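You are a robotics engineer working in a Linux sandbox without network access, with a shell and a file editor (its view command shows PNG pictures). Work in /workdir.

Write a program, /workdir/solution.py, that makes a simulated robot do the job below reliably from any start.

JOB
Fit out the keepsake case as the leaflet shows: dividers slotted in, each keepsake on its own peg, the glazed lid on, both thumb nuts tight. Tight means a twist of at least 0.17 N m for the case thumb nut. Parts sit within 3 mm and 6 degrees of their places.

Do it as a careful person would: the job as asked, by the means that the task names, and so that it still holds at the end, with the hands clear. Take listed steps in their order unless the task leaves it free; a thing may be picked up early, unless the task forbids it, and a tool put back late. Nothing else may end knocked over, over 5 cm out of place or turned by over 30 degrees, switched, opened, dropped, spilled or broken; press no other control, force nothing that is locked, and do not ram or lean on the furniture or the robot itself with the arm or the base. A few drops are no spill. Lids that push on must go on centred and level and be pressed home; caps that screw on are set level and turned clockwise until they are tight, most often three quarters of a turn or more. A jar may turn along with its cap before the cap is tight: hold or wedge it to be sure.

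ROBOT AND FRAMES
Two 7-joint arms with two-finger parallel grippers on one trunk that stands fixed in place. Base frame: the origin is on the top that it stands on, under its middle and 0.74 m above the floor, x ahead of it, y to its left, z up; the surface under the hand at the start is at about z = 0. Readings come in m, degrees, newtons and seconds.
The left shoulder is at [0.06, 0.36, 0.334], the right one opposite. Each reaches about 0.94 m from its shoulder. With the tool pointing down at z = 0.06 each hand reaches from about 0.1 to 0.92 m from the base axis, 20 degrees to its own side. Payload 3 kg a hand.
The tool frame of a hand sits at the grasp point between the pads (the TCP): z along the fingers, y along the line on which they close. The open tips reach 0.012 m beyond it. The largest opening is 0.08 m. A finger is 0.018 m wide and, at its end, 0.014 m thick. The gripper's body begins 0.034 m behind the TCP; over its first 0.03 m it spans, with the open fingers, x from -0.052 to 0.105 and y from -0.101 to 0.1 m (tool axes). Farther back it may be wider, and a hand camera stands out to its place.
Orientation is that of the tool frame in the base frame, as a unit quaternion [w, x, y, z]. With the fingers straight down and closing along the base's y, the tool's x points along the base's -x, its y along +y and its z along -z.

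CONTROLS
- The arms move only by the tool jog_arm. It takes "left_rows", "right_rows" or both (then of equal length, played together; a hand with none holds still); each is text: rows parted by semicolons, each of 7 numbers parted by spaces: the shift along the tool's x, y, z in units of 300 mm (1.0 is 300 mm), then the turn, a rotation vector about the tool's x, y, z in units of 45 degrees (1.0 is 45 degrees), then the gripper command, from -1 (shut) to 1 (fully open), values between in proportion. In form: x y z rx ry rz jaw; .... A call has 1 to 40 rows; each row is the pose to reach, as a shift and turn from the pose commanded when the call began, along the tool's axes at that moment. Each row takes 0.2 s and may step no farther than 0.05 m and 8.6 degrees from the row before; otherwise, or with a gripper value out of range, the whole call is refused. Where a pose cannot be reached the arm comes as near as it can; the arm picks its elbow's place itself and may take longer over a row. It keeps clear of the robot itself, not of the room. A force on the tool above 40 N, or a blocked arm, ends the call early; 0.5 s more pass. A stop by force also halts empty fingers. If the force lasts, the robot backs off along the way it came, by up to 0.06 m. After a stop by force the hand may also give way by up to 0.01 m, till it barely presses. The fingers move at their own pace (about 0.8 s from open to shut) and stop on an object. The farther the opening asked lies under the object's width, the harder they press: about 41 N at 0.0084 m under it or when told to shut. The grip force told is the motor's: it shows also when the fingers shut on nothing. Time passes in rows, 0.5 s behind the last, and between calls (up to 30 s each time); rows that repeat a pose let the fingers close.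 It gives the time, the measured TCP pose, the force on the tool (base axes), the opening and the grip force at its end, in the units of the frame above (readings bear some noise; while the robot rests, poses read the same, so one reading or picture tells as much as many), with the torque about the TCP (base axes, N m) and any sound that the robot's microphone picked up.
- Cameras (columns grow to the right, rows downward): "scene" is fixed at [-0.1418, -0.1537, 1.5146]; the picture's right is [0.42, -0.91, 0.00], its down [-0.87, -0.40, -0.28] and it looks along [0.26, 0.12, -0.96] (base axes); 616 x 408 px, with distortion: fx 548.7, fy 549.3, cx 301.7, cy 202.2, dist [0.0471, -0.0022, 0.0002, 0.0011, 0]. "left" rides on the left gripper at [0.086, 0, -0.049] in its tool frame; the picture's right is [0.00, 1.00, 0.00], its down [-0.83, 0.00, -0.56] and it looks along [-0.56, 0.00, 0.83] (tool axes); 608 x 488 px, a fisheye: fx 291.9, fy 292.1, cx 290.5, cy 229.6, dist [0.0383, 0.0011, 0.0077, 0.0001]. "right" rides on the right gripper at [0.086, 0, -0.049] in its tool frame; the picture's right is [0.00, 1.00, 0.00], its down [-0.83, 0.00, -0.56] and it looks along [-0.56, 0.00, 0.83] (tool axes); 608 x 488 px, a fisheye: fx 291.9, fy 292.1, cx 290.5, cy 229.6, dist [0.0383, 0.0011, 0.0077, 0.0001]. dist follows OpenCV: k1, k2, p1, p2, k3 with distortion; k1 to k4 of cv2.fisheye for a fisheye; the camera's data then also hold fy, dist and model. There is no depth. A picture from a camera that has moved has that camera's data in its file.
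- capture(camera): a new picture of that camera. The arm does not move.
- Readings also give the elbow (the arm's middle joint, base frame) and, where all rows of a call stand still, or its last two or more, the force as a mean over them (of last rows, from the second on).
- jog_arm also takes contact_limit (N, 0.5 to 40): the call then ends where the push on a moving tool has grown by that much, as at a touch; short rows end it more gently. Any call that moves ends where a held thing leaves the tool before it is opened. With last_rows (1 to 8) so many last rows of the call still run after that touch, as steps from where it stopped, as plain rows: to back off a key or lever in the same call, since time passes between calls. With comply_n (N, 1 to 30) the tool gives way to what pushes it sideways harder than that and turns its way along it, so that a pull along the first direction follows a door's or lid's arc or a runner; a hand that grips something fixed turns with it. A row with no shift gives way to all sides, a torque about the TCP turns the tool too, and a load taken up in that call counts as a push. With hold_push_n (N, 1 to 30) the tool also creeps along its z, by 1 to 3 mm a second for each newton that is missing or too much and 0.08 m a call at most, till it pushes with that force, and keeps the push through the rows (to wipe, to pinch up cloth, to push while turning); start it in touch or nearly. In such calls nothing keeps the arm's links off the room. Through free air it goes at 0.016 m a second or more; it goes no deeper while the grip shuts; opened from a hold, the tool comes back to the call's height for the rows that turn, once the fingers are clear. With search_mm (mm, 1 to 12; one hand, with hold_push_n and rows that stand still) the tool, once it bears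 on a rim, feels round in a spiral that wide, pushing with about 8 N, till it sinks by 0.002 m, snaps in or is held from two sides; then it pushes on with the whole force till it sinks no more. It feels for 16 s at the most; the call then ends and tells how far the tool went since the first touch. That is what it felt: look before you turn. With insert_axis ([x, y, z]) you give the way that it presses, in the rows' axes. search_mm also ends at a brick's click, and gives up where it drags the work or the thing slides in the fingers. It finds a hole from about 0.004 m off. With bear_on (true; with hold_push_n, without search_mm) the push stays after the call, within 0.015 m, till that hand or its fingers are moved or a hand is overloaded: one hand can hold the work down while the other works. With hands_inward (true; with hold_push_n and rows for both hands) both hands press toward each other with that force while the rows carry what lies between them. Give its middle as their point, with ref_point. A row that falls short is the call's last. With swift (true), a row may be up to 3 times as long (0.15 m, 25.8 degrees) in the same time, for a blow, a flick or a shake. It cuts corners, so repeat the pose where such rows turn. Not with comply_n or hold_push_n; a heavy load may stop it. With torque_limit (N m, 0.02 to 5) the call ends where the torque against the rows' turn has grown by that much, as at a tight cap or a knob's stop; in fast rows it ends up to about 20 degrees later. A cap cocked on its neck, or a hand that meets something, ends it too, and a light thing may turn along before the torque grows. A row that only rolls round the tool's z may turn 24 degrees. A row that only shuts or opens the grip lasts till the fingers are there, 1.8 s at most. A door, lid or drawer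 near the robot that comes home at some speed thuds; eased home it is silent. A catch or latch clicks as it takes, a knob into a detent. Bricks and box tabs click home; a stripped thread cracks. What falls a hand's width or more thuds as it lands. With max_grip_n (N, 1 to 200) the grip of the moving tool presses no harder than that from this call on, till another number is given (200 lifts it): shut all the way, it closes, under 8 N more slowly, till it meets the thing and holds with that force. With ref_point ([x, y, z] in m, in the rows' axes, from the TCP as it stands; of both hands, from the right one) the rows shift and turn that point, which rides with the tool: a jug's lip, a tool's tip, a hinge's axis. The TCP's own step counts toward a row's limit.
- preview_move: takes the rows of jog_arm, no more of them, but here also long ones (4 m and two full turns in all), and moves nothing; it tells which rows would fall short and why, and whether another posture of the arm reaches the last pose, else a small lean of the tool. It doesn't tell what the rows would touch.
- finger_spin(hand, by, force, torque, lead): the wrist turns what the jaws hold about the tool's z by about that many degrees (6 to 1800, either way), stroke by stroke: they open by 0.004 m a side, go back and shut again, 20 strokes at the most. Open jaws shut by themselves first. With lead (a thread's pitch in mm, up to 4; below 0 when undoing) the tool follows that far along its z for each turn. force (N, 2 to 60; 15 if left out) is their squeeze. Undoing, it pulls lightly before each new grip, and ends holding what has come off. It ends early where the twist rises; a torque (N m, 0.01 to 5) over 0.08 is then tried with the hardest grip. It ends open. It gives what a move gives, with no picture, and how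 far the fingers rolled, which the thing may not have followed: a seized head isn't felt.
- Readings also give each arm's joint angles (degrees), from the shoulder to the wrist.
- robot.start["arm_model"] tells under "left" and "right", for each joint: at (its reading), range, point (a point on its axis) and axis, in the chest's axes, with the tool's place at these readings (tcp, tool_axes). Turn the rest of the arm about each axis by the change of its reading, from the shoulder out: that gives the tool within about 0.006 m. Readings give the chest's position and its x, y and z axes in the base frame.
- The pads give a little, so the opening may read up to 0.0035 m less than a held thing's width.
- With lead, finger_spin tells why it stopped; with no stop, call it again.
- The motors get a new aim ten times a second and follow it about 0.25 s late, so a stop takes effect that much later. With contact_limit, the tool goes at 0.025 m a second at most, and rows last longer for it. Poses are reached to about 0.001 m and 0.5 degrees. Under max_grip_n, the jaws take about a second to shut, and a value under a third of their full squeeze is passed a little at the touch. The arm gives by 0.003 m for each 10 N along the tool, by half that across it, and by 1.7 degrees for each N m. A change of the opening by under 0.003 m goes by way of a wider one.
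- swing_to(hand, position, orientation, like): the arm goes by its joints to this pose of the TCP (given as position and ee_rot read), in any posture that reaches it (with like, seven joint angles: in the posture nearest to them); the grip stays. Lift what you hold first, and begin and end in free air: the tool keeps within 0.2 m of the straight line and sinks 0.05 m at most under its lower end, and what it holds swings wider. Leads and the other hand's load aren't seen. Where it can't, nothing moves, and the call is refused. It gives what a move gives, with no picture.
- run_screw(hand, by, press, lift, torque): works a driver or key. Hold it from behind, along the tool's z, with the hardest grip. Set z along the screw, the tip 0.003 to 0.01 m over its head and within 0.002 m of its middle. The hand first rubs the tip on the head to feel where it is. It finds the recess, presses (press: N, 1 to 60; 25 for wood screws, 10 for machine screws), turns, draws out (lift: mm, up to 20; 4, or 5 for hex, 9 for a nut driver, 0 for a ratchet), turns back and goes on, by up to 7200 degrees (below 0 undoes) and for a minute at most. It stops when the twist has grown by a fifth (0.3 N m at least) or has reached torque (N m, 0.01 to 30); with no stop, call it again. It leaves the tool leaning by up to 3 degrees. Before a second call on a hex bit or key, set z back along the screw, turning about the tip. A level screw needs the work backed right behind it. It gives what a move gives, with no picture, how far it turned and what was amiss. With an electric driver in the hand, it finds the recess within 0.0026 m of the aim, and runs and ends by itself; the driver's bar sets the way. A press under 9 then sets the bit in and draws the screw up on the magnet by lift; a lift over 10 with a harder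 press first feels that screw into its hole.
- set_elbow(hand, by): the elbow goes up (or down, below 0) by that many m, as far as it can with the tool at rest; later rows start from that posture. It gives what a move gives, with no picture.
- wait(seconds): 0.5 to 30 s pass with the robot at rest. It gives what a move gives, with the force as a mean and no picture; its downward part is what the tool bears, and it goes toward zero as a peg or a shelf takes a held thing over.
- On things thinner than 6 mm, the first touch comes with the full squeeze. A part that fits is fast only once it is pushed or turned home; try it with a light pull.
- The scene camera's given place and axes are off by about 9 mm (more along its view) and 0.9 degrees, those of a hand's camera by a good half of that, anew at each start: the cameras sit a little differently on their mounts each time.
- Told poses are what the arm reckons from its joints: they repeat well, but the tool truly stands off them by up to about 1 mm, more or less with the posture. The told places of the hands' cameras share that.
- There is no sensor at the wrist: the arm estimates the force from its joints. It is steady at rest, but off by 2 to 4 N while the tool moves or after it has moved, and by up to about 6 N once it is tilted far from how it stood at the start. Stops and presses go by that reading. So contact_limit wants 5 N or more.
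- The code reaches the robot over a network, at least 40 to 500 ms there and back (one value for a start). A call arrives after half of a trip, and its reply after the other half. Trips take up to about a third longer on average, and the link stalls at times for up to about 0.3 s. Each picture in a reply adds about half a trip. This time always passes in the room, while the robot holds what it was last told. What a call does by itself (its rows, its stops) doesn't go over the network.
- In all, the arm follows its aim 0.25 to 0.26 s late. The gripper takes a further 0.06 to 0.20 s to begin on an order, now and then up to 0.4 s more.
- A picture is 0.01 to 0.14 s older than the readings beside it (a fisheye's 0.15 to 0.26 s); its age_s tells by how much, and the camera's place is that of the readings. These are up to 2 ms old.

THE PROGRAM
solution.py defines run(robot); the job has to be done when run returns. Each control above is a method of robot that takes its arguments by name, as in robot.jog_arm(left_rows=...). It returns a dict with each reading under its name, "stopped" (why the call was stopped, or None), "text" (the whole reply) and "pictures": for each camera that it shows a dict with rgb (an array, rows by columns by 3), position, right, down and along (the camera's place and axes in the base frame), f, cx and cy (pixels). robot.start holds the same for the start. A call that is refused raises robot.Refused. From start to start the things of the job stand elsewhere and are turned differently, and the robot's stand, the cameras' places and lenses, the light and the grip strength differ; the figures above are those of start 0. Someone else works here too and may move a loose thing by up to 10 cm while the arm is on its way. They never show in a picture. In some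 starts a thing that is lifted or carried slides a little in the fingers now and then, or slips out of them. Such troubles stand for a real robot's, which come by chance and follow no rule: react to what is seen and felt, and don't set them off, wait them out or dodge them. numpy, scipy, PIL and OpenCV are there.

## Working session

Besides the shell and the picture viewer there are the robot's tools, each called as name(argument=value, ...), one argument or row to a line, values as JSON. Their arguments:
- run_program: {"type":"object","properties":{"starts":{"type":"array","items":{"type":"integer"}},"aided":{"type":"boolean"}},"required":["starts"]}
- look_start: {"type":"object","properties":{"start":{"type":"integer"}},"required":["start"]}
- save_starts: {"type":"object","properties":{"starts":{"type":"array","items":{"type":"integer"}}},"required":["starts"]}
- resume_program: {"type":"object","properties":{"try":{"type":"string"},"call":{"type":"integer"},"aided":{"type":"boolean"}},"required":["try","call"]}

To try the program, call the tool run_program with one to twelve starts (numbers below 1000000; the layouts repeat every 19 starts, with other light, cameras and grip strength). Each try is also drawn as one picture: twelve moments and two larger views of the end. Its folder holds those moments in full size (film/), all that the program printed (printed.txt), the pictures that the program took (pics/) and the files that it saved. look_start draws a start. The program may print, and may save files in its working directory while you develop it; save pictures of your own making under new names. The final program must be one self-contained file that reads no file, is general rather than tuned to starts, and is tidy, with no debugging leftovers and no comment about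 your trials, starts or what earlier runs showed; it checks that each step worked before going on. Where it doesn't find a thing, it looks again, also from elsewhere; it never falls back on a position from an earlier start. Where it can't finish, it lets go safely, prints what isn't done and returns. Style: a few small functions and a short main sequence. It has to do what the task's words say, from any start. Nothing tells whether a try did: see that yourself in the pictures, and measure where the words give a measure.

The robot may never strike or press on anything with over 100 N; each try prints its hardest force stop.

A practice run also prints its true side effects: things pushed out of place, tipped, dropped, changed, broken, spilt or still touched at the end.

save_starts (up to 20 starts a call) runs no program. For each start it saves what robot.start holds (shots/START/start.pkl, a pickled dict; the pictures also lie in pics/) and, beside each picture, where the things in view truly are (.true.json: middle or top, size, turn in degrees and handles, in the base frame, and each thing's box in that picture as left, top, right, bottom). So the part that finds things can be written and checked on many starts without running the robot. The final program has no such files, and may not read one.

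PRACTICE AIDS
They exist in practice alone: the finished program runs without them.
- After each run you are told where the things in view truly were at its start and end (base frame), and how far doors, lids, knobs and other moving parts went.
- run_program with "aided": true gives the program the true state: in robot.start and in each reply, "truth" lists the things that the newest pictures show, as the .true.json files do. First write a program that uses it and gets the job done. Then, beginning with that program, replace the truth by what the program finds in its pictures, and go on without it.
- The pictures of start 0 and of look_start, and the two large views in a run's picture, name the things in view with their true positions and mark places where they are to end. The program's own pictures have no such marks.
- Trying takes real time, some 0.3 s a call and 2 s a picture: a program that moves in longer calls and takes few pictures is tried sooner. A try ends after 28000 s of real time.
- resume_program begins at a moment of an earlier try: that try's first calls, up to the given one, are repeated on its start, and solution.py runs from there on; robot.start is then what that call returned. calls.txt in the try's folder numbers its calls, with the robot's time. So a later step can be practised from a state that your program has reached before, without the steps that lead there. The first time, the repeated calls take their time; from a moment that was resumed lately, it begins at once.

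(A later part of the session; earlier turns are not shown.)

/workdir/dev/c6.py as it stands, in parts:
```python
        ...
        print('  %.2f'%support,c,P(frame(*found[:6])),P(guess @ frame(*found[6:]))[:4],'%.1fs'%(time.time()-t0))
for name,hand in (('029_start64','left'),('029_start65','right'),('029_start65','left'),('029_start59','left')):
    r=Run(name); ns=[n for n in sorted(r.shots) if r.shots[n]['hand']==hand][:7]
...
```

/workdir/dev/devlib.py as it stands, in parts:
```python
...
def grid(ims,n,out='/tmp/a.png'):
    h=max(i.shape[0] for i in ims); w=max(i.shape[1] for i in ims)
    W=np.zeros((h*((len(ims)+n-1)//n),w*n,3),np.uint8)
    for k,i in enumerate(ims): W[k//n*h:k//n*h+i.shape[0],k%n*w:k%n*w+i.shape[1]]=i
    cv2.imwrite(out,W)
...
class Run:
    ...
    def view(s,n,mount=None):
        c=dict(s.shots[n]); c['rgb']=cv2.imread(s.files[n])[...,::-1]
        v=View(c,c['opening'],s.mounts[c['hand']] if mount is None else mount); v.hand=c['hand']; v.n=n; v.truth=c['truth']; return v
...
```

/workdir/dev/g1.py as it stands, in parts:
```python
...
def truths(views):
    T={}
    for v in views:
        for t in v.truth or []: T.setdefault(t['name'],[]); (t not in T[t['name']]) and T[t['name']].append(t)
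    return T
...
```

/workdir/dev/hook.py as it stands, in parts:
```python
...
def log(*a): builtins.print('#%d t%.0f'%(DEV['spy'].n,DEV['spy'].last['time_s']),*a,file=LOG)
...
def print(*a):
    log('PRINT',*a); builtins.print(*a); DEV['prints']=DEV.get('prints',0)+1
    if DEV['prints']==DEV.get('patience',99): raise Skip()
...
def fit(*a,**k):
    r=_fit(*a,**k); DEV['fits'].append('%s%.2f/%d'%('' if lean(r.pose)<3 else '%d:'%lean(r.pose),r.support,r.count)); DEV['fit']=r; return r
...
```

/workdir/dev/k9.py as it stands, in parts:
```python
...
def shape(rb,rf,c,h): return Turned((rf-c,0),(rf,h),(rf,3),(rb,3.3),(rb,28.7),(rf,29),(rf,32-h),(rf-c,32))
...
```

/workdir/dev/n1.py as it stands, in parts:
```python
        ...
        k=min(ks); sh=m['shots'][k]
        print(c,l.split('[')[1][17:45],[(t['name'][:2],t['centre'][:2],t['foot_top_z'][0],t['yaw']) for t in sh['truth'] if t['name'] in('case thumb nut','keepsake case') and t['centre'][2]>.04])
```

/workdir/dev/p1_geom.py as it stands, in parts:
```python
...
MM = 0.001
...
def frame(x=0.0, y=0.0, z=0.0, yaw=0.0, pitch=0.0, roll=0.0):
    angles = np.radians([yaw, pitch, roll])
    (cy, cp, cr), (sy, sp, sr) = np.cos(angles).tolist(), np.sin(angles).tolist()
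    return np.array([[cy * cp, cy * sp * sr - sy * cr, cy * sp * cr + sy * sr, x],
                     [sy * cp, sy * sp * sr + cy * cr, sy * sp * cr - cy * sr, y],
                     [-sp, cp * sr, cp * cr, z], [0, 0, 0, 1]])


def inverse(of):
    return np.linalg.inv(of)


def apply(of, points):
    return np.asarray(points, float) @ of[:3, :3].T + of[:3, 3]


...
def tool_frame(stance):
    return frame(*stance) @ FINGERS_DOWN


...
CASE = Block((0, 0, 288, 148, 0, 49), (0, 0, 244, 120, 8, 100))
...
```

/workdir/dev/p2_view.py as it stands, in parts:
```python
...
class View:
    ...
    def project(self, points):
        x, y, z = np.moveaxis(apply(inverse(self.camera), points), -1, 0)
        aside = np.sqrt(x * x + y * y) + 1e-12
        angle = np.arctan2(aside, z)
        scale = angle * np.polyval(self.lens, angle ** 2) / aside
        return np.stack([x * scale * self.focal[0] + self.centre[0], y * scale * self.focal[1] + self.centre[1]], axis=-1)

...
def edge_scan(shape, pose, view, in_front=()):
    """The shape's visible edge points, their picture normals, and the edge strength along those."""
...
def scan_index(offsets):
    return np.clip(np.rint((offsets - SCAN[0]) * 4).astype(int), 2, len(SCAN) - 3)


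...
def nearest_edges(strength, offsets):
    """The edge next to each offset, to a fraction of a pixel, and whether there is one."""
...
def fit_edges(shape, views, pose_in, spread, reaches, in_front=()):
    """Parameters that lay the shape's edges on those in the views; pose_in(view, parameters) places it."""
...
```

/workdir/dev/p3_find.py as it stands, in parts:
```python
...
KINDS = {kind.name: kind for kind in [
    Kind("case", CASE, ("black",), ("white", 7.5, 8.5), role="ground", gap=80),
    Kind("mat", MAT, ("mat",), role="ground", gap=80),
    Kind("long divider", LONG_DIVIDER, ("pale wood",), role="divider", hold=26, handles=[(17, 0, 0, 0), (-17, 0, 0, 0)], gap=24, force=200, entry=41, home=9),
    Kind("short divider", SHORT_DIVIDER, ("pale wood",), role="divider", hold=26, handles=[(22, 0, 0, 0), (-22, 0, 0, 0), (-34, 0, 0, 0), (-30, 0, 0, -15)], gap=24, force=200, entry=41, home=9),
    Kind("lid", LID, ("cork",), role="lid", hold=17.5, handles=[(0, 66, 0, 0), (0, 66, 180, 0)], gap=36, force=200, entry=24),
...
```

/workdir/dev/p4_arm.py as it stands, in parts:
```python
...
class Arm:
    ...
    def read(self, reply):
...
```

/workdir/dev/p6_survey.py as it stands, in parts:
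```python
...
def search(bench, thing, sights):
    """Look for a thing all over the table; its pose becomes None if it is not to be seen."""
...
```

run_program(
  starts=[61,74],
  aided=true,
)

```text
start 61: the program ran to its end; ended at 32 s after 16 calls; force stops 0; side effects: none; picture: runs/031_start61/film.png
truly, at the start (base frame, m): keepsake case middle [0.4, 0.117, 0.046], turned -90.0 degrees; long divider middle [0.282, 0.117, 0.022], turned -90.0 degrees; short divider middle [0.235, 0.197, 0.022], turned -90.0 degrees; short divider middle [0.236, 0.037, 0.022], turned -90.0 degrees; short divider middle [0.19, 0.117, 0.022], turned -90.0 degrees; urchin shell middle [0.288, -0.12, 0.02], turned -24.0 degrees; pine cone middle [0.226, -0.246, 0.019], turned 101.0 degrees; thread reel middle [0.609, -0.151, 0.016], turned -86.0 degrees; table bell middle [0.267, -0.19, 0.027], turned -67.0 degrees; bottle cork middle [0.497, -0.197, 0.027], turned 5.0 degrees; chess pawn middle [0.126, -0.012, 0.01], turned 109.0 degrees; toy lighthouse middle [0.29, -0.268, 0.011], turned 178.0 degrees; painted egg middle [0.378, -0.262, 0.017], turned -126.0 degrees; glazed case lid middle [0.288, 0.401, 0.017], turned -167.0 degrees; case thumb nut middle [0.089, 0.159, 0.005], turned -178.0 degrees; case thumb nut middle [0.091, -0.114, 0.005], turned 21.0 degrees
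truly, at the end (base frame, m): keepsake case middle [0.4, 0.117, 0.046], turned -90.0 degrees; long divider middle [0.282, 0.117, 0.022], turned -90.0 degrees; short divider middle [0.235, 0.197, 0.022], turned -90.0 degrees; short divider middle [0.236, 0.037, 0.022], turned -90.0 degrees; short divider middle [0.19, 0.117, 0.022], turned -90.0 degrees; urchin shell middle [0.288, -0.12, 0.02], turned -24.0 degrees; pine cone middle [0.226, -0.246, 0.019], turned 101.0 degrees; thread reel middle [0.609, -0.151, 0.016], turned -86.0 degrees; table bell middle [0.267, -0.19, 0.027], turned -67.0 degrees; bottle cork middle [0.497, -0.197, 0.027], turned 5.0 degrees; chess pawn middle [0.126, -0.012, 0.01], turned 109.0 degrees; painted egg middle [0.378, -0.262, 0.017], turned -126.0 degrees; glazed case lid middle [0.288, 0.401, 0.017], turned -167.0 degrees; case thumb nut middle [0.089, 0.159, 0.005], turned -178.0 degrees; case thumb nut middle [0.091, -0.114, 0.005], turned 21.0 degrees; keepsake project board middle [0.34, 0.117, 0.01], turned -90.0 degrees
mast [115.1, -10.1, 42.2, 178.9, 0.2, -0.2] lag [0.4, 0.3, 1.7, 0.2, 0.2, -0.2] F [-0.2 -0.3 -0.7] T [0.12, -0.02, 0.0] [96, 13, -9, 162, 21, 6, -113] stopped in row 2 (right hand): the arm was blocked (arm near

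start 74: the program ran to its end; ended at 101 s after 90 calls; force stops 0; side effects: none; picture: runs/031_start74/film.png
truly, at the start (base frame, m): keepsake case middle [0.407, 0.215, 0.046], turned -90.0 degrees; long divider middle [0.289, 0.215, 0.022], turned -90.0 degrees; short divider middle [0.242, 0.295, 0.022], turned -90.0 degrees; short divider middle [0.242, 0.135, 0.022], turned -90.0 degrees; short divider middle [0.197, 0.215, 0.022], turned -90.0 degrees; urchin shell middle [0.211, 0.033, 0.02], turned -127.0 degrees; pine cone middle [0.078, -0.054, 0.019], turned 75.0 degrees; thread reel middle [0.114, 0.103, 0.016], turned -144.0 degrees; table bell middle [0.42, -0.131, 0.027], turned 170.0 degrees; bottle cork middle [0.577, -0.054, 0.018], turned -99.0 degrees; chess pawn middle [0.226, -0.161, 0.019], turned -105.0 degrees; toy lighthouse middle [0.55, -0.088, 0.011], turned -86.0 degrees; painted egg middle [0.101, 0.205, 0.017], turned 174.0 degrees; glazed case lid middle [0.346, 0.559, 0.017], turned -48.0 degrees; case thumb nut middle [0.058, 0.07, 0.005], turned 39.0 degrees; case thumb nut middle [0.21, -0.113, 0.014], turned 2.0 degrees
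truly, at the end (base frame, m): keepsake case middle [0.407, 0.215, 0.046], turned -90.0 degrees; long divider middle [0.289, 0.215, 0.022], turned -90.0 degrees; short divider middle [0.242, 0.295, 0.022], turned -90.0 degrees; short divider middle [0.242, 0.135, 0.022], turned -90.0 degrees; short divider middle [0.197, 0.215, 0.022], turned -90.0 degrees; urchin shell middle [0.211, 0.033, 0.02], turned -127.0 degrees; pine cone middle [0.078, -0.054, 0.019], turned 75.0 degrees; thread reel middle [0.114, 0.103, 0.016], turned -144.0 degrees; table bell middle [0.42, -0.131, 0.027], turned 170.0 degrees; bottle cork middle [0.577, -0.054, 0.018], turned -99.0 degrees; chess pawn middle [0.226, -0.161, 0.019], turned -105.0 degrees; toy lighthouse middle [0.55, -0.088, 0.011], turned -86.0 degrees; painted egg middle [0.101, 0.205, 0.017], turned 174.0 degrees; glazed case lid middle [0.346, 0.559, 0.017], turned -48.0 degrees; case thumb nut middle [0.058, 0.07, 0.005], turned 39.0 degrees; case thumb nut middle [0.21, -0.113, 0.014], turned 2.0 degrees
wall [624.5, -199.1, 128.5, 29.5, -0.5, -0.6] lag [-2.2, 0.6, -1.5, -0.5, -0.6, -0.6] F [-8.5  0.3 -1.7] T [0.06, -1.03, -0.23] [58, 31, -43, 118, 32, 41, -34] None
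wall [631.9, -200.4, 128.2, -29.0, -1.0, 0.6] lag [-2.7, -0.4, -1.4, 1.0, -1.0, 0.7] F [-11.5  -2.3  -0.1] T [0.24, -1.07, 0.62] [65, 37, -51, 116, 41, 45, 18] None
wall [598.7, -199.6, 128.3, 59.6, -0.5, -1.0] lag [-2.3, 0.4, -1.3, -0.4, -0.5, -1.0] F [-9.7  0.5 -1.7] T [-0.07, -0.86, -0.17] [57, 26, -40, 125, 27, 37, -61] None
wall [627.4, -198.8, 168.3, 28.7, -1.0, -0.6] lag [-3.3, 1.0, -1.6, -1.3, -1.0, -0.6] F [-14.1   3.7  -1.6] T [-0.14, -1.07, -0.77] [61, 28, -47, 118, 28, 45, -32] None
wall [627.2, -199.5, 98.2, 29.1, -1.7, -1.0] lag [-3.5, 0.5, -1.8, -0.9, -1.7, -1.0] F [-12.8   2.2  -3.9] T [-0.11, -1.45, -0.59] [56, 35, -40, 118, 36, 37, -37] None
wall [640.6, -199.8, 129.3, -0.1, -1.5, 0.0] lag [-2.7, 0.3, -0.7, -0.1, -1.5, 0.0] F [-13.8  -0.8   0.1] T [0.07, -1.16, 0.09] [60, 36, -47, 115, 37, 44, -8] None
wall [644.9, -200.0, 58.4, 60.1, -0.3, -1.0] lag [-2.6, 0.0, -1.6, 0.1, -0.4, -1.0] F [-6.9 -0.1 -4.2] T [0.12, -0.94, 0.07] [47, 40, -31, 113, 34, 35, -67] None
```

```bash
cd /workdir/runs/031_start61; ls pics; python -c "
import cv2,glob,numpy as np
a=[cv2.imread(f) for f in sorted(glob.glob('pics/*.png'))[-2:]]
a=[cv2.resize(i,(900,int(i.shape[0]*900/i.shape[1]))) for i in a]
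f=sorted(glob.glob('film/*'))[-1]; print(f); i=cv2.imread(f); print(i.shape)
cv2.imwrite('/tmp/a.png',np.vstack([a[0],cv2.resize(i,(900,int(i.shape[0]*900/i.shape[1])))]))"; ls film
```

```text
000_left.json
000_left.png
000_right.json
000_right.png
000_scene.json
000_scene.png
018_scene.json
018_scene.png
019_left.json
019_left.png
film/11_32s.png
(400, 640, 3)
00_0s.png
01_7s.png
02_7s.png
03_13s.png
04_13s.png
05_24s.png
06_24s.png
07_29s.png
08_29s.png
09_30s.png
10_30s.png
11_32s.png
```

View /tmp/a.png

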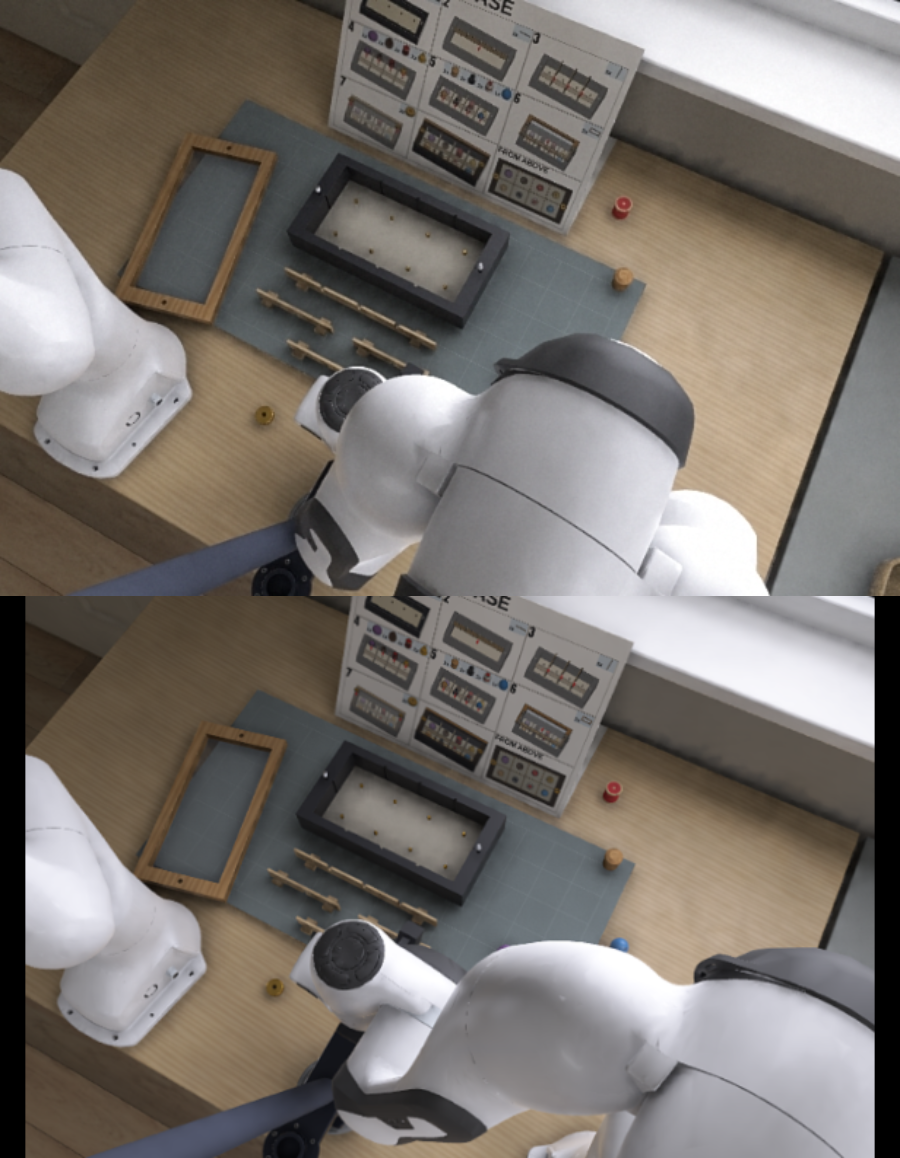

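```bash
cd /workdir/dev; python - <<'E'
from devlib import *
import re
out=[]
for f in sorted(glob.glob('../runs/02[4-9]_start*/log.txt')):
    L=open(f).read().split('\n')
    for i,l in enumerate(L):
        m=re.search(r'approach (left|right) (\[.*?\])',l)
        if m:
            s=np.array(eval(m[2]))*([MM]*3+[1]*3); w=apply(tool_frame(s),[0,0,-.21]); d=np.hypot(w[0]+.02,w[1])
            if d<.19:
                nxt=[x for x in L[i+1:i+4] if 'STOP' in x or 'out of reach' in x or 'TROUBLE' in x]
                out.append((round(d*1e3),f[8:19],m[1],(s/([MM]*3+[1]*3)).round().tolist(),(w[:2]*1e3).round().tolist(),nxt[0][10:120] if nxt else ''))
for o in sorted(out): print(*o)
E
cat h1.py | head -50
```

```text
107 029_start72 left [51.0, -80.0, 31.0, -225.0, 0.0, 0.0] [51.0, -80.0] 
111 029_start74 right [78.0, -52.0, 25.0, 180.0, 0.0, -0.0] [78.0, -52.0] 
122 029_start59 left [77.0, -74.0, 16.0, 0.0, -0.0, -0.0] [77.0, -74.0] 
135 025_start42 left [115.0, -12.0, 15.0, -181.0, -0.0, 0.0] [115.0, -12.0] 
135 029_start61 left [114.0, -11.0, 15.0, -180.0, -0.0, 0.0] [114.0, -11.0] jog_arm STOP stopped in row 2 (left hand): the arm was blocked (arm near the robot's body); the commanded pose
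135 029_start61 right [114.0, -11.0, 12.0, 179.0, -0.0, -0.0] [114.0, -11.0] jog_arm STOP stopped in row 2 (right hand): the force on the tool passed its limit at 40 N (the readings are f
140 025_start45 right [118.0, -25.0, 16.0, 170.0, -0.0, 0.0] [118.0, -25.0] close_in TROUBLE it is not where it was 89:0.32/146 89:0.30/147
142 025_start32 left [59.0, 62.0, 21.0, -165.0, -12.0, -0.0] [102.0, 73.0] jog_arm  None ["left hand out of reach, approached as far as the arm can: row 2 (row 2: the arm would meet the
142 025_start32 left [59.0, 62.0, 21.0, -165.0, -12.0, -0.0] [102.0, 73.0] jog_arm  None ["left hand out of reach, approached as far as the arm can: row 3 (row 3: the arm would meet the
142 025_start32 left [60.0, 61.0, 22.0, -165.0, -12.0, 0.0] [102.0, 73.0] og_arm  None ["left hand out of reach, approached as far as the arm can: row 3 (row 3: the arm would meet the 
142 025_start32 left [60.0, 62.0, 21.0, -165.0, -12.0, -0.0] [102.0, 73.0] jog_arm  None ["left hand out of reach, approached as far as the arm can: row 3 (row 3: the arm would meet the
144 029_start60 left [120.0, 30.0, 26.0, -135.0, -0.0, -0.0] [120.0, 31.0] 
145 029_start58 right [58.0, 70.0, 33.0, 195.0, -12.0, -0.0] [100.0, 81.0] 
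145 029_start66 right [108.0, 68.0, 33.0, 180.0, -0.0, -0.0] [108.0, 68.0] 
147 029_start70 right [60.0, 60.0, 22.0, 180.0, -15.0, 0.0] [115.0, 60.0] 
150 029_start65 right [149.0, 10.0, 19.0, 57.0, 3.0, -10.0] [125.0, 39.0] 
154 029_start65 left [118.0, -69.0, 25.0, -165.0, -0.0, 0.0] [118.0, -69.0] close_in TROUBLE it is not where it was 0.66/126 0.63/126 0.42/273 0.27/147
161 025_start39 left [235.0, -4.0, 25.0, -143.0, 54.0, -0.0] [99.0, -107.0] 
161 029_start62 left [128.0, -63.0, 32.0, -165.0, -0.0, 0.0] [128.0, -63.0] 
164 025_start39 left [235.0, -3.0, 25.0, -142.0, 54.0, -0.0] [102.0, -109.0] 
164 029_start66 right [141.0, -32.0, 17.0, 171.0, -0.0, -0.0] [141.0, -32.0] 
168 029_start60 right [140.0, -51.0, 24.0, 135.0, 0.0, 0.0] [140.0, -51.0] 
169 029_start74 right [113.0, 104.0, 33.0, 180.0, -0.0, 0.0] [113.0, 104.0] 
172 029_start72 left [147.0, 42.0, 34.0, -90.0, -0.0, -0.0] [147.0, 42.0] 
180 029_start66 left [215.0, -16.0, 25.0, -31.0, -18.0, -0.0] [159.0, 17.0] 
182 029_start59 left [129.0, -104.0, 22.0, -165.0, -0.0, 0.0] [129.0, -104.0] 
186 025_start45 right [53.0, -70.0, 16.0, 174.0, -27.0, 0.0] [148.0, -79.0] 
from devlib import *
from f2 import Fake
TN={'case':'keepsake case','lid':'glazed case lid','thumb nut':'case thumb nut'}
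def layout(n):
    d=json.load(open(f'../shots/{n}/pics/000_scene.true.json')); ts=d if isinstance(d,list) else d['things']
    T={}
    for t in ts: T.setdefault(t['name'],[]).append(t)
    b=Bench(Fake,leaflet_parts()); c=T['keepsake case'][0]
    b.place_case(frame(*c['centre'][:2],MAT_Z,wrap(c['yaw']+90,180)-90))
    ld=T['long divider'][0]['centre']; b.mat=frame(ld[0]+.058,ld[1])
    behind=b.mat@frame(.1855); b.fixtures.append((LEAFLET,behind@frame(z=.005,pitch=30))); b.walls.append((WALL,behind))
    for p in b.parts:
        l=T.get(TN.get(p.name,p.name))
        if not l: print('missing',n,p.name); continue
        t=l.pop(0); p.truth=t
        loc=apply(inverse(b.mat),t['centre']); out=np.abs(loc[:2])-MAT.halves[0,:2]
        yaw=t['yaw'] if t['tilt']<5 else (0 if loc[0]>0 else 180) if out[0]>out[1] else (90 if loc[1]>0 else -90)
        p.pose=frame(*t['centre'],yaw,t['tilt'])@inverse(p.kind.middle)
        p.pose=settled(p.kind,p.pose[None],b.ground)[0]
    note_holders(b)
    return b
def best(b,options,arms):
    moves=[]
    for (cost,tools,plan),(arm,extra) in itertools.product(options,arms.items()):
        st=[arm.stance(t) for t in tools]; strain=max(arm.strain(s) for s in st)
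        moves.append(Move(cost+extra+strain,arm,st,plan))
    moves=sorted((m for m in moves if m.cost<50),key=lambda m:m.cost)
    return moves
def plan(b,p):
    seat=b.case.pose@p.seat
    far={arm:min(8,arm.strain(np.r_[seat[:3,3],arm.easy_yaw(seat[:3,3]),0,0])) for arm in b.arms}
    m=best(b,grip_options(b,p,upright_grips(p.kind),p.kind.gap),far)
    if m: return 'direct' if far[m[0].arm]<8 else 'handover',m
    if p.kind.round:
        m=best(b,itertools.islice(grip_options(b,p,slanted_grips(p),p.kind.gap+.006),250),dict.fromkeys(b.arms,0))
        if m: return 'slant',m
    return 'NONE',[]
if __name__=='__main__':
  for n in map(int,sys.argv[1:]):
    b=layout(n)
    for p in b.parts:
        if p.pose is None: continue
        t0=time.time(); how,m=plan(b,p)
        if how!='direct' or m[0].cost>3.0:
            print(n,p.name,(p.pose[:2,3]*1e3).round(),'tilt %d'%lean(p.pose),how,len(m),*(['%.1f'%m[0].cost,m[0].arm.side,(m[0].stances[1]*[1e3,1e3,1e3,1,1,1]).round(), 'tilt after %d'%lean(set_down_pose(p.kind,inverse(m[0].plan))[1]@inverse(m[0].plan)) if how=='slant' else ''] if m else []),'zone %.1f'%(1e3*min(z.distance(apply(tool_frame(m[0].stances[1]),hand_points(.036))-c).min() for z,c in b.zones)) if m else '','%.1fs'%(time.time()-t0))
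        p.seated=True; b.place_case(b.case.pose)
```

```bash
cd /workdir/dev; show(){ grep -v 'head pan\| preview ' ../runs/029_start$1/log.txt | awk -v a=$2 -v b=$3 '{n=substr($1,2)+0} n>=a&&n<=b' | cut -d'|' -f1 | sed 's/(the readings are.*//' | cut -c1-230; }; grep -h 'left the tool' ../runs/02*/log.txt | cut -c1-260; show 61 160 215; echo; show 72 250 300;  echo; show 62 575 622; echo; show 65 440 470
```

```text
#668 t1024 jog_arm STOP stopped in row 21 (left hand): the held thing left the tool; the commanded pose is now the measured one ['stopped in row 21 (left hand): the held thing left the tool; the commanded pose is now the measured one']
#345 t658 jog_arm STOP stopped in row 10 (right hand): the held thing left the tool; the commanded pose is now the measured one ['heard: thud', 'stopped in row 10 (right hand): the held thing left the tool; the commanded pose is now the measured one'] 
#172 t281 jog_arm STOP stopped in row 7 (right hand): the held thing left the tool; the commanded pose is now the measured one ['stopped in row 7 (right hand): the held thing left the tool; the commanded pose is now the measured one'] 
#510 t834 jog_arm STOP stopped in row 4 (right hand): the held thing left the tool; the commanded pose is now the measured one ['stopped in row 4 (right hand): the held thing left the tool; the commanded pose is now the measured one'] 
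#261 t506 jog_arm STOP stopped in row 16 (left hand): the held thing left the tool; the commanded pose is now the measured one ['heard: thud', 'stopped in row 16 (left hand): the held thing left the tool; the commanded pose is now the measured one'] 
#167 t275 close_in at [235.0, 37.0, 21.0] err [-0.9, 0.4, -0.5] tilt 0/0 
#170 t279 take width 3.2 in hand [-22.2, 0.0, -25.4, -179.8, 0.0, -0.2] 
#172 t281 jog_arm STOP stopped in row 7 (right hand): the held thing left the tool; the commanded pose is now the measured one ['stopped in row 7 (right hand): the held thing left the tool; the commanded pose is now the measured o
#172 t281 take_aim TROUBLE it slipped out of the fingers 
#172 t281 PRINT short divider: it slipped out of the fingers
#208 t328 search case at [400.0, 118.0, 34.0] err [-0.1, 0.8, -12.4] tilt 0/0 
#208 t328 search short divider at [235.0, 37.0, 22.0] err [-0.5, 1.3, -0.3] tilt 0/0 
#208 t328 make_out mat [340.2, 117.9, -0.1, -179.9, 0.0, -0.0] case [399.9, 118.0, 9.0, -89.7, 0.0, 0.0] 
#211 t337 approach left [235.7, 15.3, 34.7, -89.3, -0.0, -0.0] direct True 

#256 t493 close_in at [204.0, -316.0, 12.0] err [-0.5, 1.5, 0.7] tilt 101/103 
#259 t499 take width 28.0 in hand [-14.6, -9.2, 1.5, -172.4, 52.7, 156.8] 
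#261 t506 jog_arm STOP stopped in row 16 (left hand): the held thing left the tool; the commanded pose is now the measured one ['heard: thud', 'stopped in row 16 (left hand): the held thing left the tool; the commanded pose is now
#261 t506 set_down TROUBLE it slipped out of the fingers 
#261 t506 PRINT pine cone: it slipped out of the fingers
#267 t519 TRUTH-CHANGE pine cone [0.204, -0.317, 0.011] -> [0.209, -0.185, 0.021] tilt 103
#269 t526 tuck left [96, 22, -135, 128, 17, 70, -47] -> [34, -32, -58, 127, -28, 74, -11] 
#299 t571 search case at [355.0, 65.0, 34.0] err [0.2, 0.2, -12.2] tilt 0/0 
#299 t571 search pine cone at [208.0, -185.0, 21.0] err [-0.7, 0.1, 0.2] tilt 92/103 
#299 t571 make_out mat [296.7, 64.9, -0.2, -180.0, 0.0, -0.0] case [355.3, 65.3, 9.0, -89.5, 0.0, 0.0] 

#576 t1126 close_in BAD at [160.0, 96.0, 5.0] err [0.3, 0.5, -3.9] tilt 0/23 
#579 t1130 take width 23.7 in hand [0.1, 0.0, -14.6, 180.0, 0.2, -0.0] 
#584 t1137 look_at_load TROUBLE it does not show in the fingers as it should 179:0.41/73
#584 t1137 take_aim TROUBLE it does not show in the fingers as it should 179:0.41/73
#584 t1137 PRINT thumb nut: it does not show in the fingers as it should
#590 t1154 lower left 2.4 lag [0.1, -0.1, 2.4, -0.0] F [0.3, 1.0, 0.2, -0.08, -0.01, 0.06] 
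#593 t1158 set_down BAD at [360.0, -120.0, 14.0] err [-46.0, -100.0, -66.0] tilt 0/0 
#597 t1161 TRUTH-CHANGE case thumb nut [0.406, -0.02, 0.08] -> [0.36, -0.123, 0.014] tilt 0
#605 t1175 search thumb nut at [360.0, -123.0, 14.0] err [0.2, -0.1, -0.4] tilt 0/0 
#605 t1175 look_closer at [360.0, -123.0, 14.0] err [0.2, -0.1, -0.4] tilt 0/0 doubtful False 
#608 t1181 approach right [360.2, -123.1, 24.1, 90.0, 0.0, -0.0] direct True 
#617 t1191 close_in at [360.0, -123.0, 14.0] err [0.4, -0.4, -0.2] tilt 0/0 
#620 t1195 take width 23.7 in hand [-0.2, 0.0, -15.2, -90.0, 0.1, -0.2] 

#453 t740 search pine cone at [152.0, 12.0, 11.0] err [-0.9, 0.6, -1.0] tilt 102/103 
#453 t740 look_closer at [152.0, 12.0, 11.0] err [-0.9, 0.6, -1.0] tilt 102/103 doubtful False 
#459 t769 approach right [149.3, 9.8, 18.9, 57.1, 3.0, -10.0] direct False 
#468 t778 close_in BAD at [146.0, 9.0, 10.0] err [-6.5, -2.0, -2.0] tilt 102/103 
```

```bash
cd /workdir/dev; for f in $(grep -l 'left the tool' ../runs/0[12]*/log.txt | grep -v '029_start61\|029_start72'); do echo "-- $f"; grep -v 'head pan\| preview \| search case\|make_out\|tuck' $f | grep -B4 -A5 'left the tool' | cut -d'|' -f1 | sed 's/; the commanded.*//' | cut -c1-170; done; echo; echo slides; grep -h 'look_at_load change' ../runs/02[2-9]*/log.txt | python -c "
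import sys,re,numpy as np
n=0
for l in sys.stdin:
    c=np.array(eval(re.search(r'change (\[.*?\])',l)[1])); n+=1
    e=re.search(r'err (\[.*?\]) tilt (\d+)/(\d+)',l)
    if np.abs(c[:3]).max()>2 or np.abs(c[3:]).max()>3.5 or (e and (np.abs(eval(e[1])).max()>2.5 or abs(int(e[2])-int(e[3]))>3)): print(l.split('|')[0][:150])
print(n)" | tail -32
```

```text
-- ../runs/021_start0/log.txt
#660 t1007 take_aim goal [437.9, 210.0, 40.1, 44.8, -11.5, -1.3] case [405.9, 116.0, 9.0, -90.2] [0.407, 0.116, 0.046] 
#662 t1011 lower left 10.6 lag [-0.2, -0.5, 10.6, -0.0] F [1.3, -2.5, 1.7] 
#662 t1011 goes_in MISS 
#663 t1013 PRINT urchin shell: it does not go in
#668 t1024 jog_arm STOP stopped in row 21 (left hand): the held thing left the tool
#668 t1024 set_down TROUBLE it slipped out of the fingers 
#668 t1024 PRINT The hand does not come free: it slipped out of the fingers
#672 t1035 lower left -2.6 lag [0.1, 0.1, -2.6, -0.1] F [0.7, -2.6, 1.4] 
#675 t1039 set_down BAD at [260.0, -200.0, 16.0] err [-178.9, -410.9, -60.4] tilt 1/8 
#679 t1048 TRUTH-CHANGE urchin shell [0.439, 0.211, 0.076] -> [0.343, -0.086, 0.02] tilt 0
-- ../runs/025_start45/log.txt
#329 t633 look_closer at [400.0, -2.0, 25.0] err [0.1, 0.1, 0.3] tilt 0/0 doubtful False 
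#331 t640 approach right [400.1, -1.9, 42.3, 90.0, -0.0, -0.0] direct True 
#340 t650 close_in at [400.0, -2.0, 25.0] err [-0.0, 0.4, 0.1] tilt 0/0 
#343 t655 take width 24.8 in hand [0.6, 0.0, -33.2, -89.8, 0.1, 0.2] 
#345 t658 jog_arm STOP stopped in row 10 (right hand): the held thing left the tool
#345 t658 take_aim TROUBLE it slipped out of the fingers 
#345 t658 PRINT thread reel: it slipped out of the fingers
#351 t665 TRUTH-CHANGE thread reel [0.4, -0.002, 0.025] -> [0.403, 0.012, 0.025] tilt 0
#381 t707 search thread reel at [404.0, 12.0, 26.0] err [1.1, 0.2, 1.0] tilt 0/0 
#383 t716 approach left [404.1, 12.2, 43.0, -135.0, 0.0, 0.0] direct True 
-- ../runs/029_start65/log.txt
#495 t816 search pine cone BAD at [478.0, -238.0, 28.0] err [-1.9, -6.5, 6.8] tilt 0/103 
#495 t816 look_closer BAD at [478.0, -238.0, 28.0] err [-1.9, -6.5, 6.8] tilt 0/103 doubtful False 
#498 t820 approach right [478.1, -237.5, 34.3, 0.0, 0.0, -0.0] direct True 
#507 t829 close_in BAD at [474.0, -240.0, 28.0] err [-6.2, -7.5, 8.0] tilt 0/103 
#510 t834 jog_arm STOP stopped in row 4 (right hand): the held thing left the tool
#510 t834 take TROUBLE it slipped out of the fingers 0.65/125 0.66/125 0.60/273 0.48/148 0.48/431 0.50/157
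#510 t834 PRINT pine cone: it slipped out of the fingers
#516 t839 TRUTH-CHANGE pine cone [0.48, -0.232, 0.02] -> [0.481, -0.237, 0.021] tilt 103
#538 t869 search short divider at [270.0, -184.0, 23.0] err [-5.6, 2.1, 1.2] tilt 0/0 
#538 t869 search pine cone BAD at [475.0, -233.0, 24.0] err [-6.4, 4.1, 2.8] tilt 96/103 

slides
#195 t369 look_at_load change [-1.8, 0.0, 0.3, -0.0, 4.8, 0.1] at [412.0, 174.0, 99.0] err [0.1, 1.9, -0.5] tilt 4/5 
#203 t385 look_at_load change [-1.0, -0.0, 0.2, -0.0, 5.0, -0.1] at [412.0, 174.0, 99.0] err [-0.1, 1.6, -0.2] tilt 5/5 
#238 t471 look_at_load change [1.1, -0.2, -1.9, -0.0, -4.5, 0.2] at [412.0, 172.0, 97.0] err [0.5, -0.6, -0.4] tilt 4/4 
#246 t488 look_at_load change [-1.6, 0.2, 1.3, -0.0, 4.8, 0.8] at [412.0, 174.0, 99.0] err [-0.2, 0.9, -0.8] tilt 5/5 
#254 t504 look_at_load change [-1.2, 0.0, 0.4, -0.0, 4.9, 0.1] at [411.0, 173.0, 98.0] err [-0.6, 0.4, -0.5] tilt 4/5 
#262 t520 look_at_load change [-1.7, -0.0, 0.4, -0.0, 5.2, -0.1] at [412.0, 175.0, 99.0] err [-0.1, 1.7, -0.3] tilt 4/5 
#333 t584 look_at_load change [-2.9, 0.1, -3.0, -0.2, 6.1, 0.0] at [398.0, 121.0, 95.0] err [0.1, -0.2, -0.5] tilt 6/6 
#341 t603 look_at_load change [-1.7, 0.0, 0.4, 0.1, 5.4, 0.3] at [398.0, 109.0, 98.0] err [0.7, -0.0, -0.9] tilt 5/5 
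#349 t622 look_at_load change [-1.5, -0.2, 1.7, -0.1, 4.3, -1.1] at [399.0, 109.0, 99.0] err [0.3, 0.9, -0.7] tilt 4/4 
#357 t640 look_at_load change [0.1, 0.0, -0.1, 0.2, 5.0, 0.3] at [398.0, 110.0, 98.0] err [0.1, 0.0, -0.0] tilt 5/5 
#393 t726 look_at_load change [-3.3, 0.0, -1.4, -0.2, 12.4, -0.3] at [399.0, 112.0, 98.0] err [0.9, -0.0, 0.4] tilt 12/13 
#401 t745 look_at_load change [-1.5, -0.1, 0.3, -0.0, 4.4, -0.6] at [398.0, 116.0, 99.0] err [0.2, 1.0, -0.3] tilt 4/4 
#428 t779 look_at_load change [-0.0, -0.0, -4.1, 0.0, 0.0, -0.0] at [438.0, 123.0, 81.0] err [0.1, 1.5, -2.2] tilt 0/0 
#242 t413 look_at_load change [0.0, 0.0, -2.2, -0.0, 0.0, -0.0] at [438.0, 207.0, 76.0] err [-0.8, 1.2, -0.9] tilt 7/18 
#250 t424 look_at_load change [0.0, -0.0, 0.0, -0.0, 0.0, -0.0] at [438.0, 207.0, 78.0] err [-0.2, 0.2, -0.3] tilt 6/21 
#1051 t1857 look_at_load change [0.0, 0.0, -3.0, -0.0, 0.0, -0.0] at [401.0, -17.0, 93.0] err [-0.2, 0.1, -0.9] tilt 0/1 
#85 t134 look_at_load change [1.2, 0.3, 0.1, -0.3, 0.0, 0.2] at [401.0, 117.0, 80.0] err [-0.1, 0.1, -3.0] tilt 0/0 
#265 t414 look_at_load change [0.0, 0.0, 0.0, -0.0, 0.0, 0.0] at [430.0, 212.0, 77.0] err [-1.0, 1.0, -0.5] tilt 6/10 
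#298 t503 look_at_load change [-0.0, -0.0, 2.1, -0.0, 0.0, 0.0] at [438.0, 84.0, 85.0] err [0.5, 0.3, 0.9] tilt 0/1 
#175 t275 look_at_load change [-1.8, 1.1, 0.0, 0.3, -0.0, 0.1] at [404.0, 66.0, 80.0] err [-3.1, 1.0, -0.3] tilt 0/1 
#210 t345 look_at_load change [0.1, -0.1, 0.0, 0.2, 0.0, 0.1] BAD at [410.0, 61.0, 80.0] err [-9.7, -0.7, 0.3] tilt 0/0 
#243 t401 look_at_load change [1.3, 0.3, -0.1, 0.0, -0.0, 0.2] BAD at [404.0, 64.0, 80.0] err [9.0, -0.8, -0.3] tilt 0/0 
#276 t457 look_at_load change [2.3, 0.1, -0.0, 0.1, -0.0, 0.2] BAD at [407.0, 65.0, 80.0] err [-8.8, 0.0, -0.2] tilt 0/1 
#349 t587 look_at_load change [-0.4, 0.5, -0.1, 0.1, -0.0, 0.2] BAD at [401.0, 65.0, 80.0] err [7.0, -0.8, -1.3] tilt 0/0 
#796 t1308 look_at_load change [-0.0, 0.0, 0.0, 0.0, 0.0, 0.0] at [375.0, 156.0, 84.0] err [-4.1, -4.4, -1.0] tilt 0/0 
#303 t529 look_at_load change [-0.0, 0.0, -3.5, -0.0, 0.0, 0.0] at [436.0, 121.0, 81.0] err [0.2, 0.2, -1.8] tilt 0/0 
#234 t362 look_at_load change [0.0, 0.0, 0.0, -0.0, 0.0, 0.0] at [436.0, 257.0, 78.0] err [1.0, -0.7, 1.9] tilt 7/13 
#242 t372 look_at_load change [0.0, 0.0, 0.0, -0.0, 0.0, 0.0] at [436.0, 256.0, 78.0] err [0.4, -0.8, 1.9] tilt 7/13 
#374 t725 look_at_load change [-0.0, -0.0, 0.0, 0.0, 0.0, 0.0] at [386.0, 97.0, 85.0] err [-1.3, -0.5, -2.7] tilt 0/0 
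#466 t896 look_at_load change [0.0, 0.0, -3.1, -0.0, 0.0, 0.0] at [386.0, -27.0, 82.0] err [0.6, -0.2, -1.9] tilt 0/0 
#238 t382 look_at_load change [-0.0, 0.0, 4.7, -0.0, 0.0, 0.0] at [438.0, 247.0, 90.0] err [0.6, 0.6, 4.3] tilt 0/0 
275
```

```bash
cd /workdir/dev; export OMP_NUM_THREADS=1 OPENBLAS_NUM_THREADS=1; cat > c8.py <<'E'
from g1 import *
for name,hand in (('029_start64','left'),('029_start64','right'),('029_start59','left')):
    r=Run(name); ns=[n for n in sorted(r.shots) if r.shots[n]['hand']==hand][:7]
    vs=[r.view(n,np.eye(4)) for n in ns]; T=truths(vs); t=T['keepsake case'][0]
    def pose_in(view, p): return view.told @ inverse(view.told @ frame(*p[:6])) @ guess @ frame(*p[6:])
    guess=frame(*t['centre'][:2],.009,t['yaw'])
    f,s,c=fit_edges(CASE, vs, pose_in, [6 * MM, 6 * MM, 9 * MM, 0.8, 0.8, 0.8, 6 * MM, 6 * MM, 0.2 * MM, 2], (20, 10, 4, 1, 1))
    m,case=frame(*f[:6]),guess@frame(*f[6:]); print(name,hand,round(s,2))
    ims=[]
    for v in vs:
        v.camera=v.told@m
        pts,nr,sc=edge_scan(CASE,case,v); fo,th=nearest_edges(sc,np.zeros(len(pts)))
        pk=sc[np.arange(len(fo)),scan_index(fo)]
        ks=[fit(KINDS[k].shape,frame(*T[k][0]['centre'][:2],T[k][0]['foot_top_z'][0]),[v],2,.01) for k in ('pine cone','urchin shell','chess pawn','painted egg') if k in T and T[k][0]['tilt']<2]
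        print('  ',v.n,'weak %.2f off %.2f ok %.2f'%((pk<=3).mean(),((pk>3)&(abs(fo)>=1)).mean(),(th&(abs(fo)<1)).mean()),['%.2f'%k.support for k in ks if k.count])
        if name=='029_start64' and hand=='left':
            im=cv2.resize(np.uint8(v.image[...,::-1]),None,fx=1.1,fy=1.1)
            for p,a,b in zip(v.project(apply(case,pts)),pk,fo): cv2.circle(im,tuple(np.int32(p*1.1+.5)),1,(0,255,255) if a<=3 else (0,0,255) if abs(b)>=1 else (0,255,0),-1)
            ims.append(im[::-1,::-1])
    if ims: grid([ims[i] for i in (1,4,5,6)],2)
E
python c8.py
```

```text
029_start64 left 0.73
   40 weak 0.06 off 0.23 ok 0.70 ['0.68', '0.75', '1.00']
   44 weak 0.08 off 0.14 ok 0.79 ['0.92', '0.97', '0.87']
   48 weak 0.06 off 0.07 ok 0.87 ['1.00', '1.00', '1.00', '1.00']
   52 weak 0.09 off 0.06 ok 0.85 ['0.88']
   56 weak 0.08 off 0.42 ok 0.50 ['0.84']
   60 weak 0.05 off 0.24 ok 0.71 ['0.91', '0.71']
   64 weak 0.07 off 0.31 ok 0.62 ['0.92', '0.59']
029_start64 right 0.88
   10 weak 0.04 off 0.05 ok 0.91 ['0.94', '1.00', '0.98', '0.29']
   14 weak 0.14 off 0.04 ok 0.82 ['1.00', '1.00', '1.00', '1.00']
   18 weak 0.07 off 0.06 ok 0.87 ['1.00', '1.00', '1.00']
   22 weak 0.08 off 0.06 ok 0.86 ['0.88']
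   26 weak 0.06 off 0.02 ok 0.91 ['0.83']
   30 weak 0.09 off 0.04 ok 0.86 ['0.74']
   34 weak 0.03 off 0.03 ok 0.94 ['0.93', '1.00', '0.63']
029_start59 left 0.89
   41 weak 0.01 off 0.07 ok 0.92 []
   45 weak 0.04 off 0.08 ok 0.89 ['1.00', '0.94', '0.95']
   49 weak 0.04 off 0.06 ok 0.90 ['1.00', '0.90', '0.95']
   53 weak 0.05 off 0.04 ok 0.91 []
   57 weak 0.05 off 0.04 ok 0.91 []
   61 weak 0.02 off 0.06 ok 0.93 ['0.99', '1.00', '0.92']
   65 weak 0.03 off 0.12 ok 0.85 ['0.88']
```

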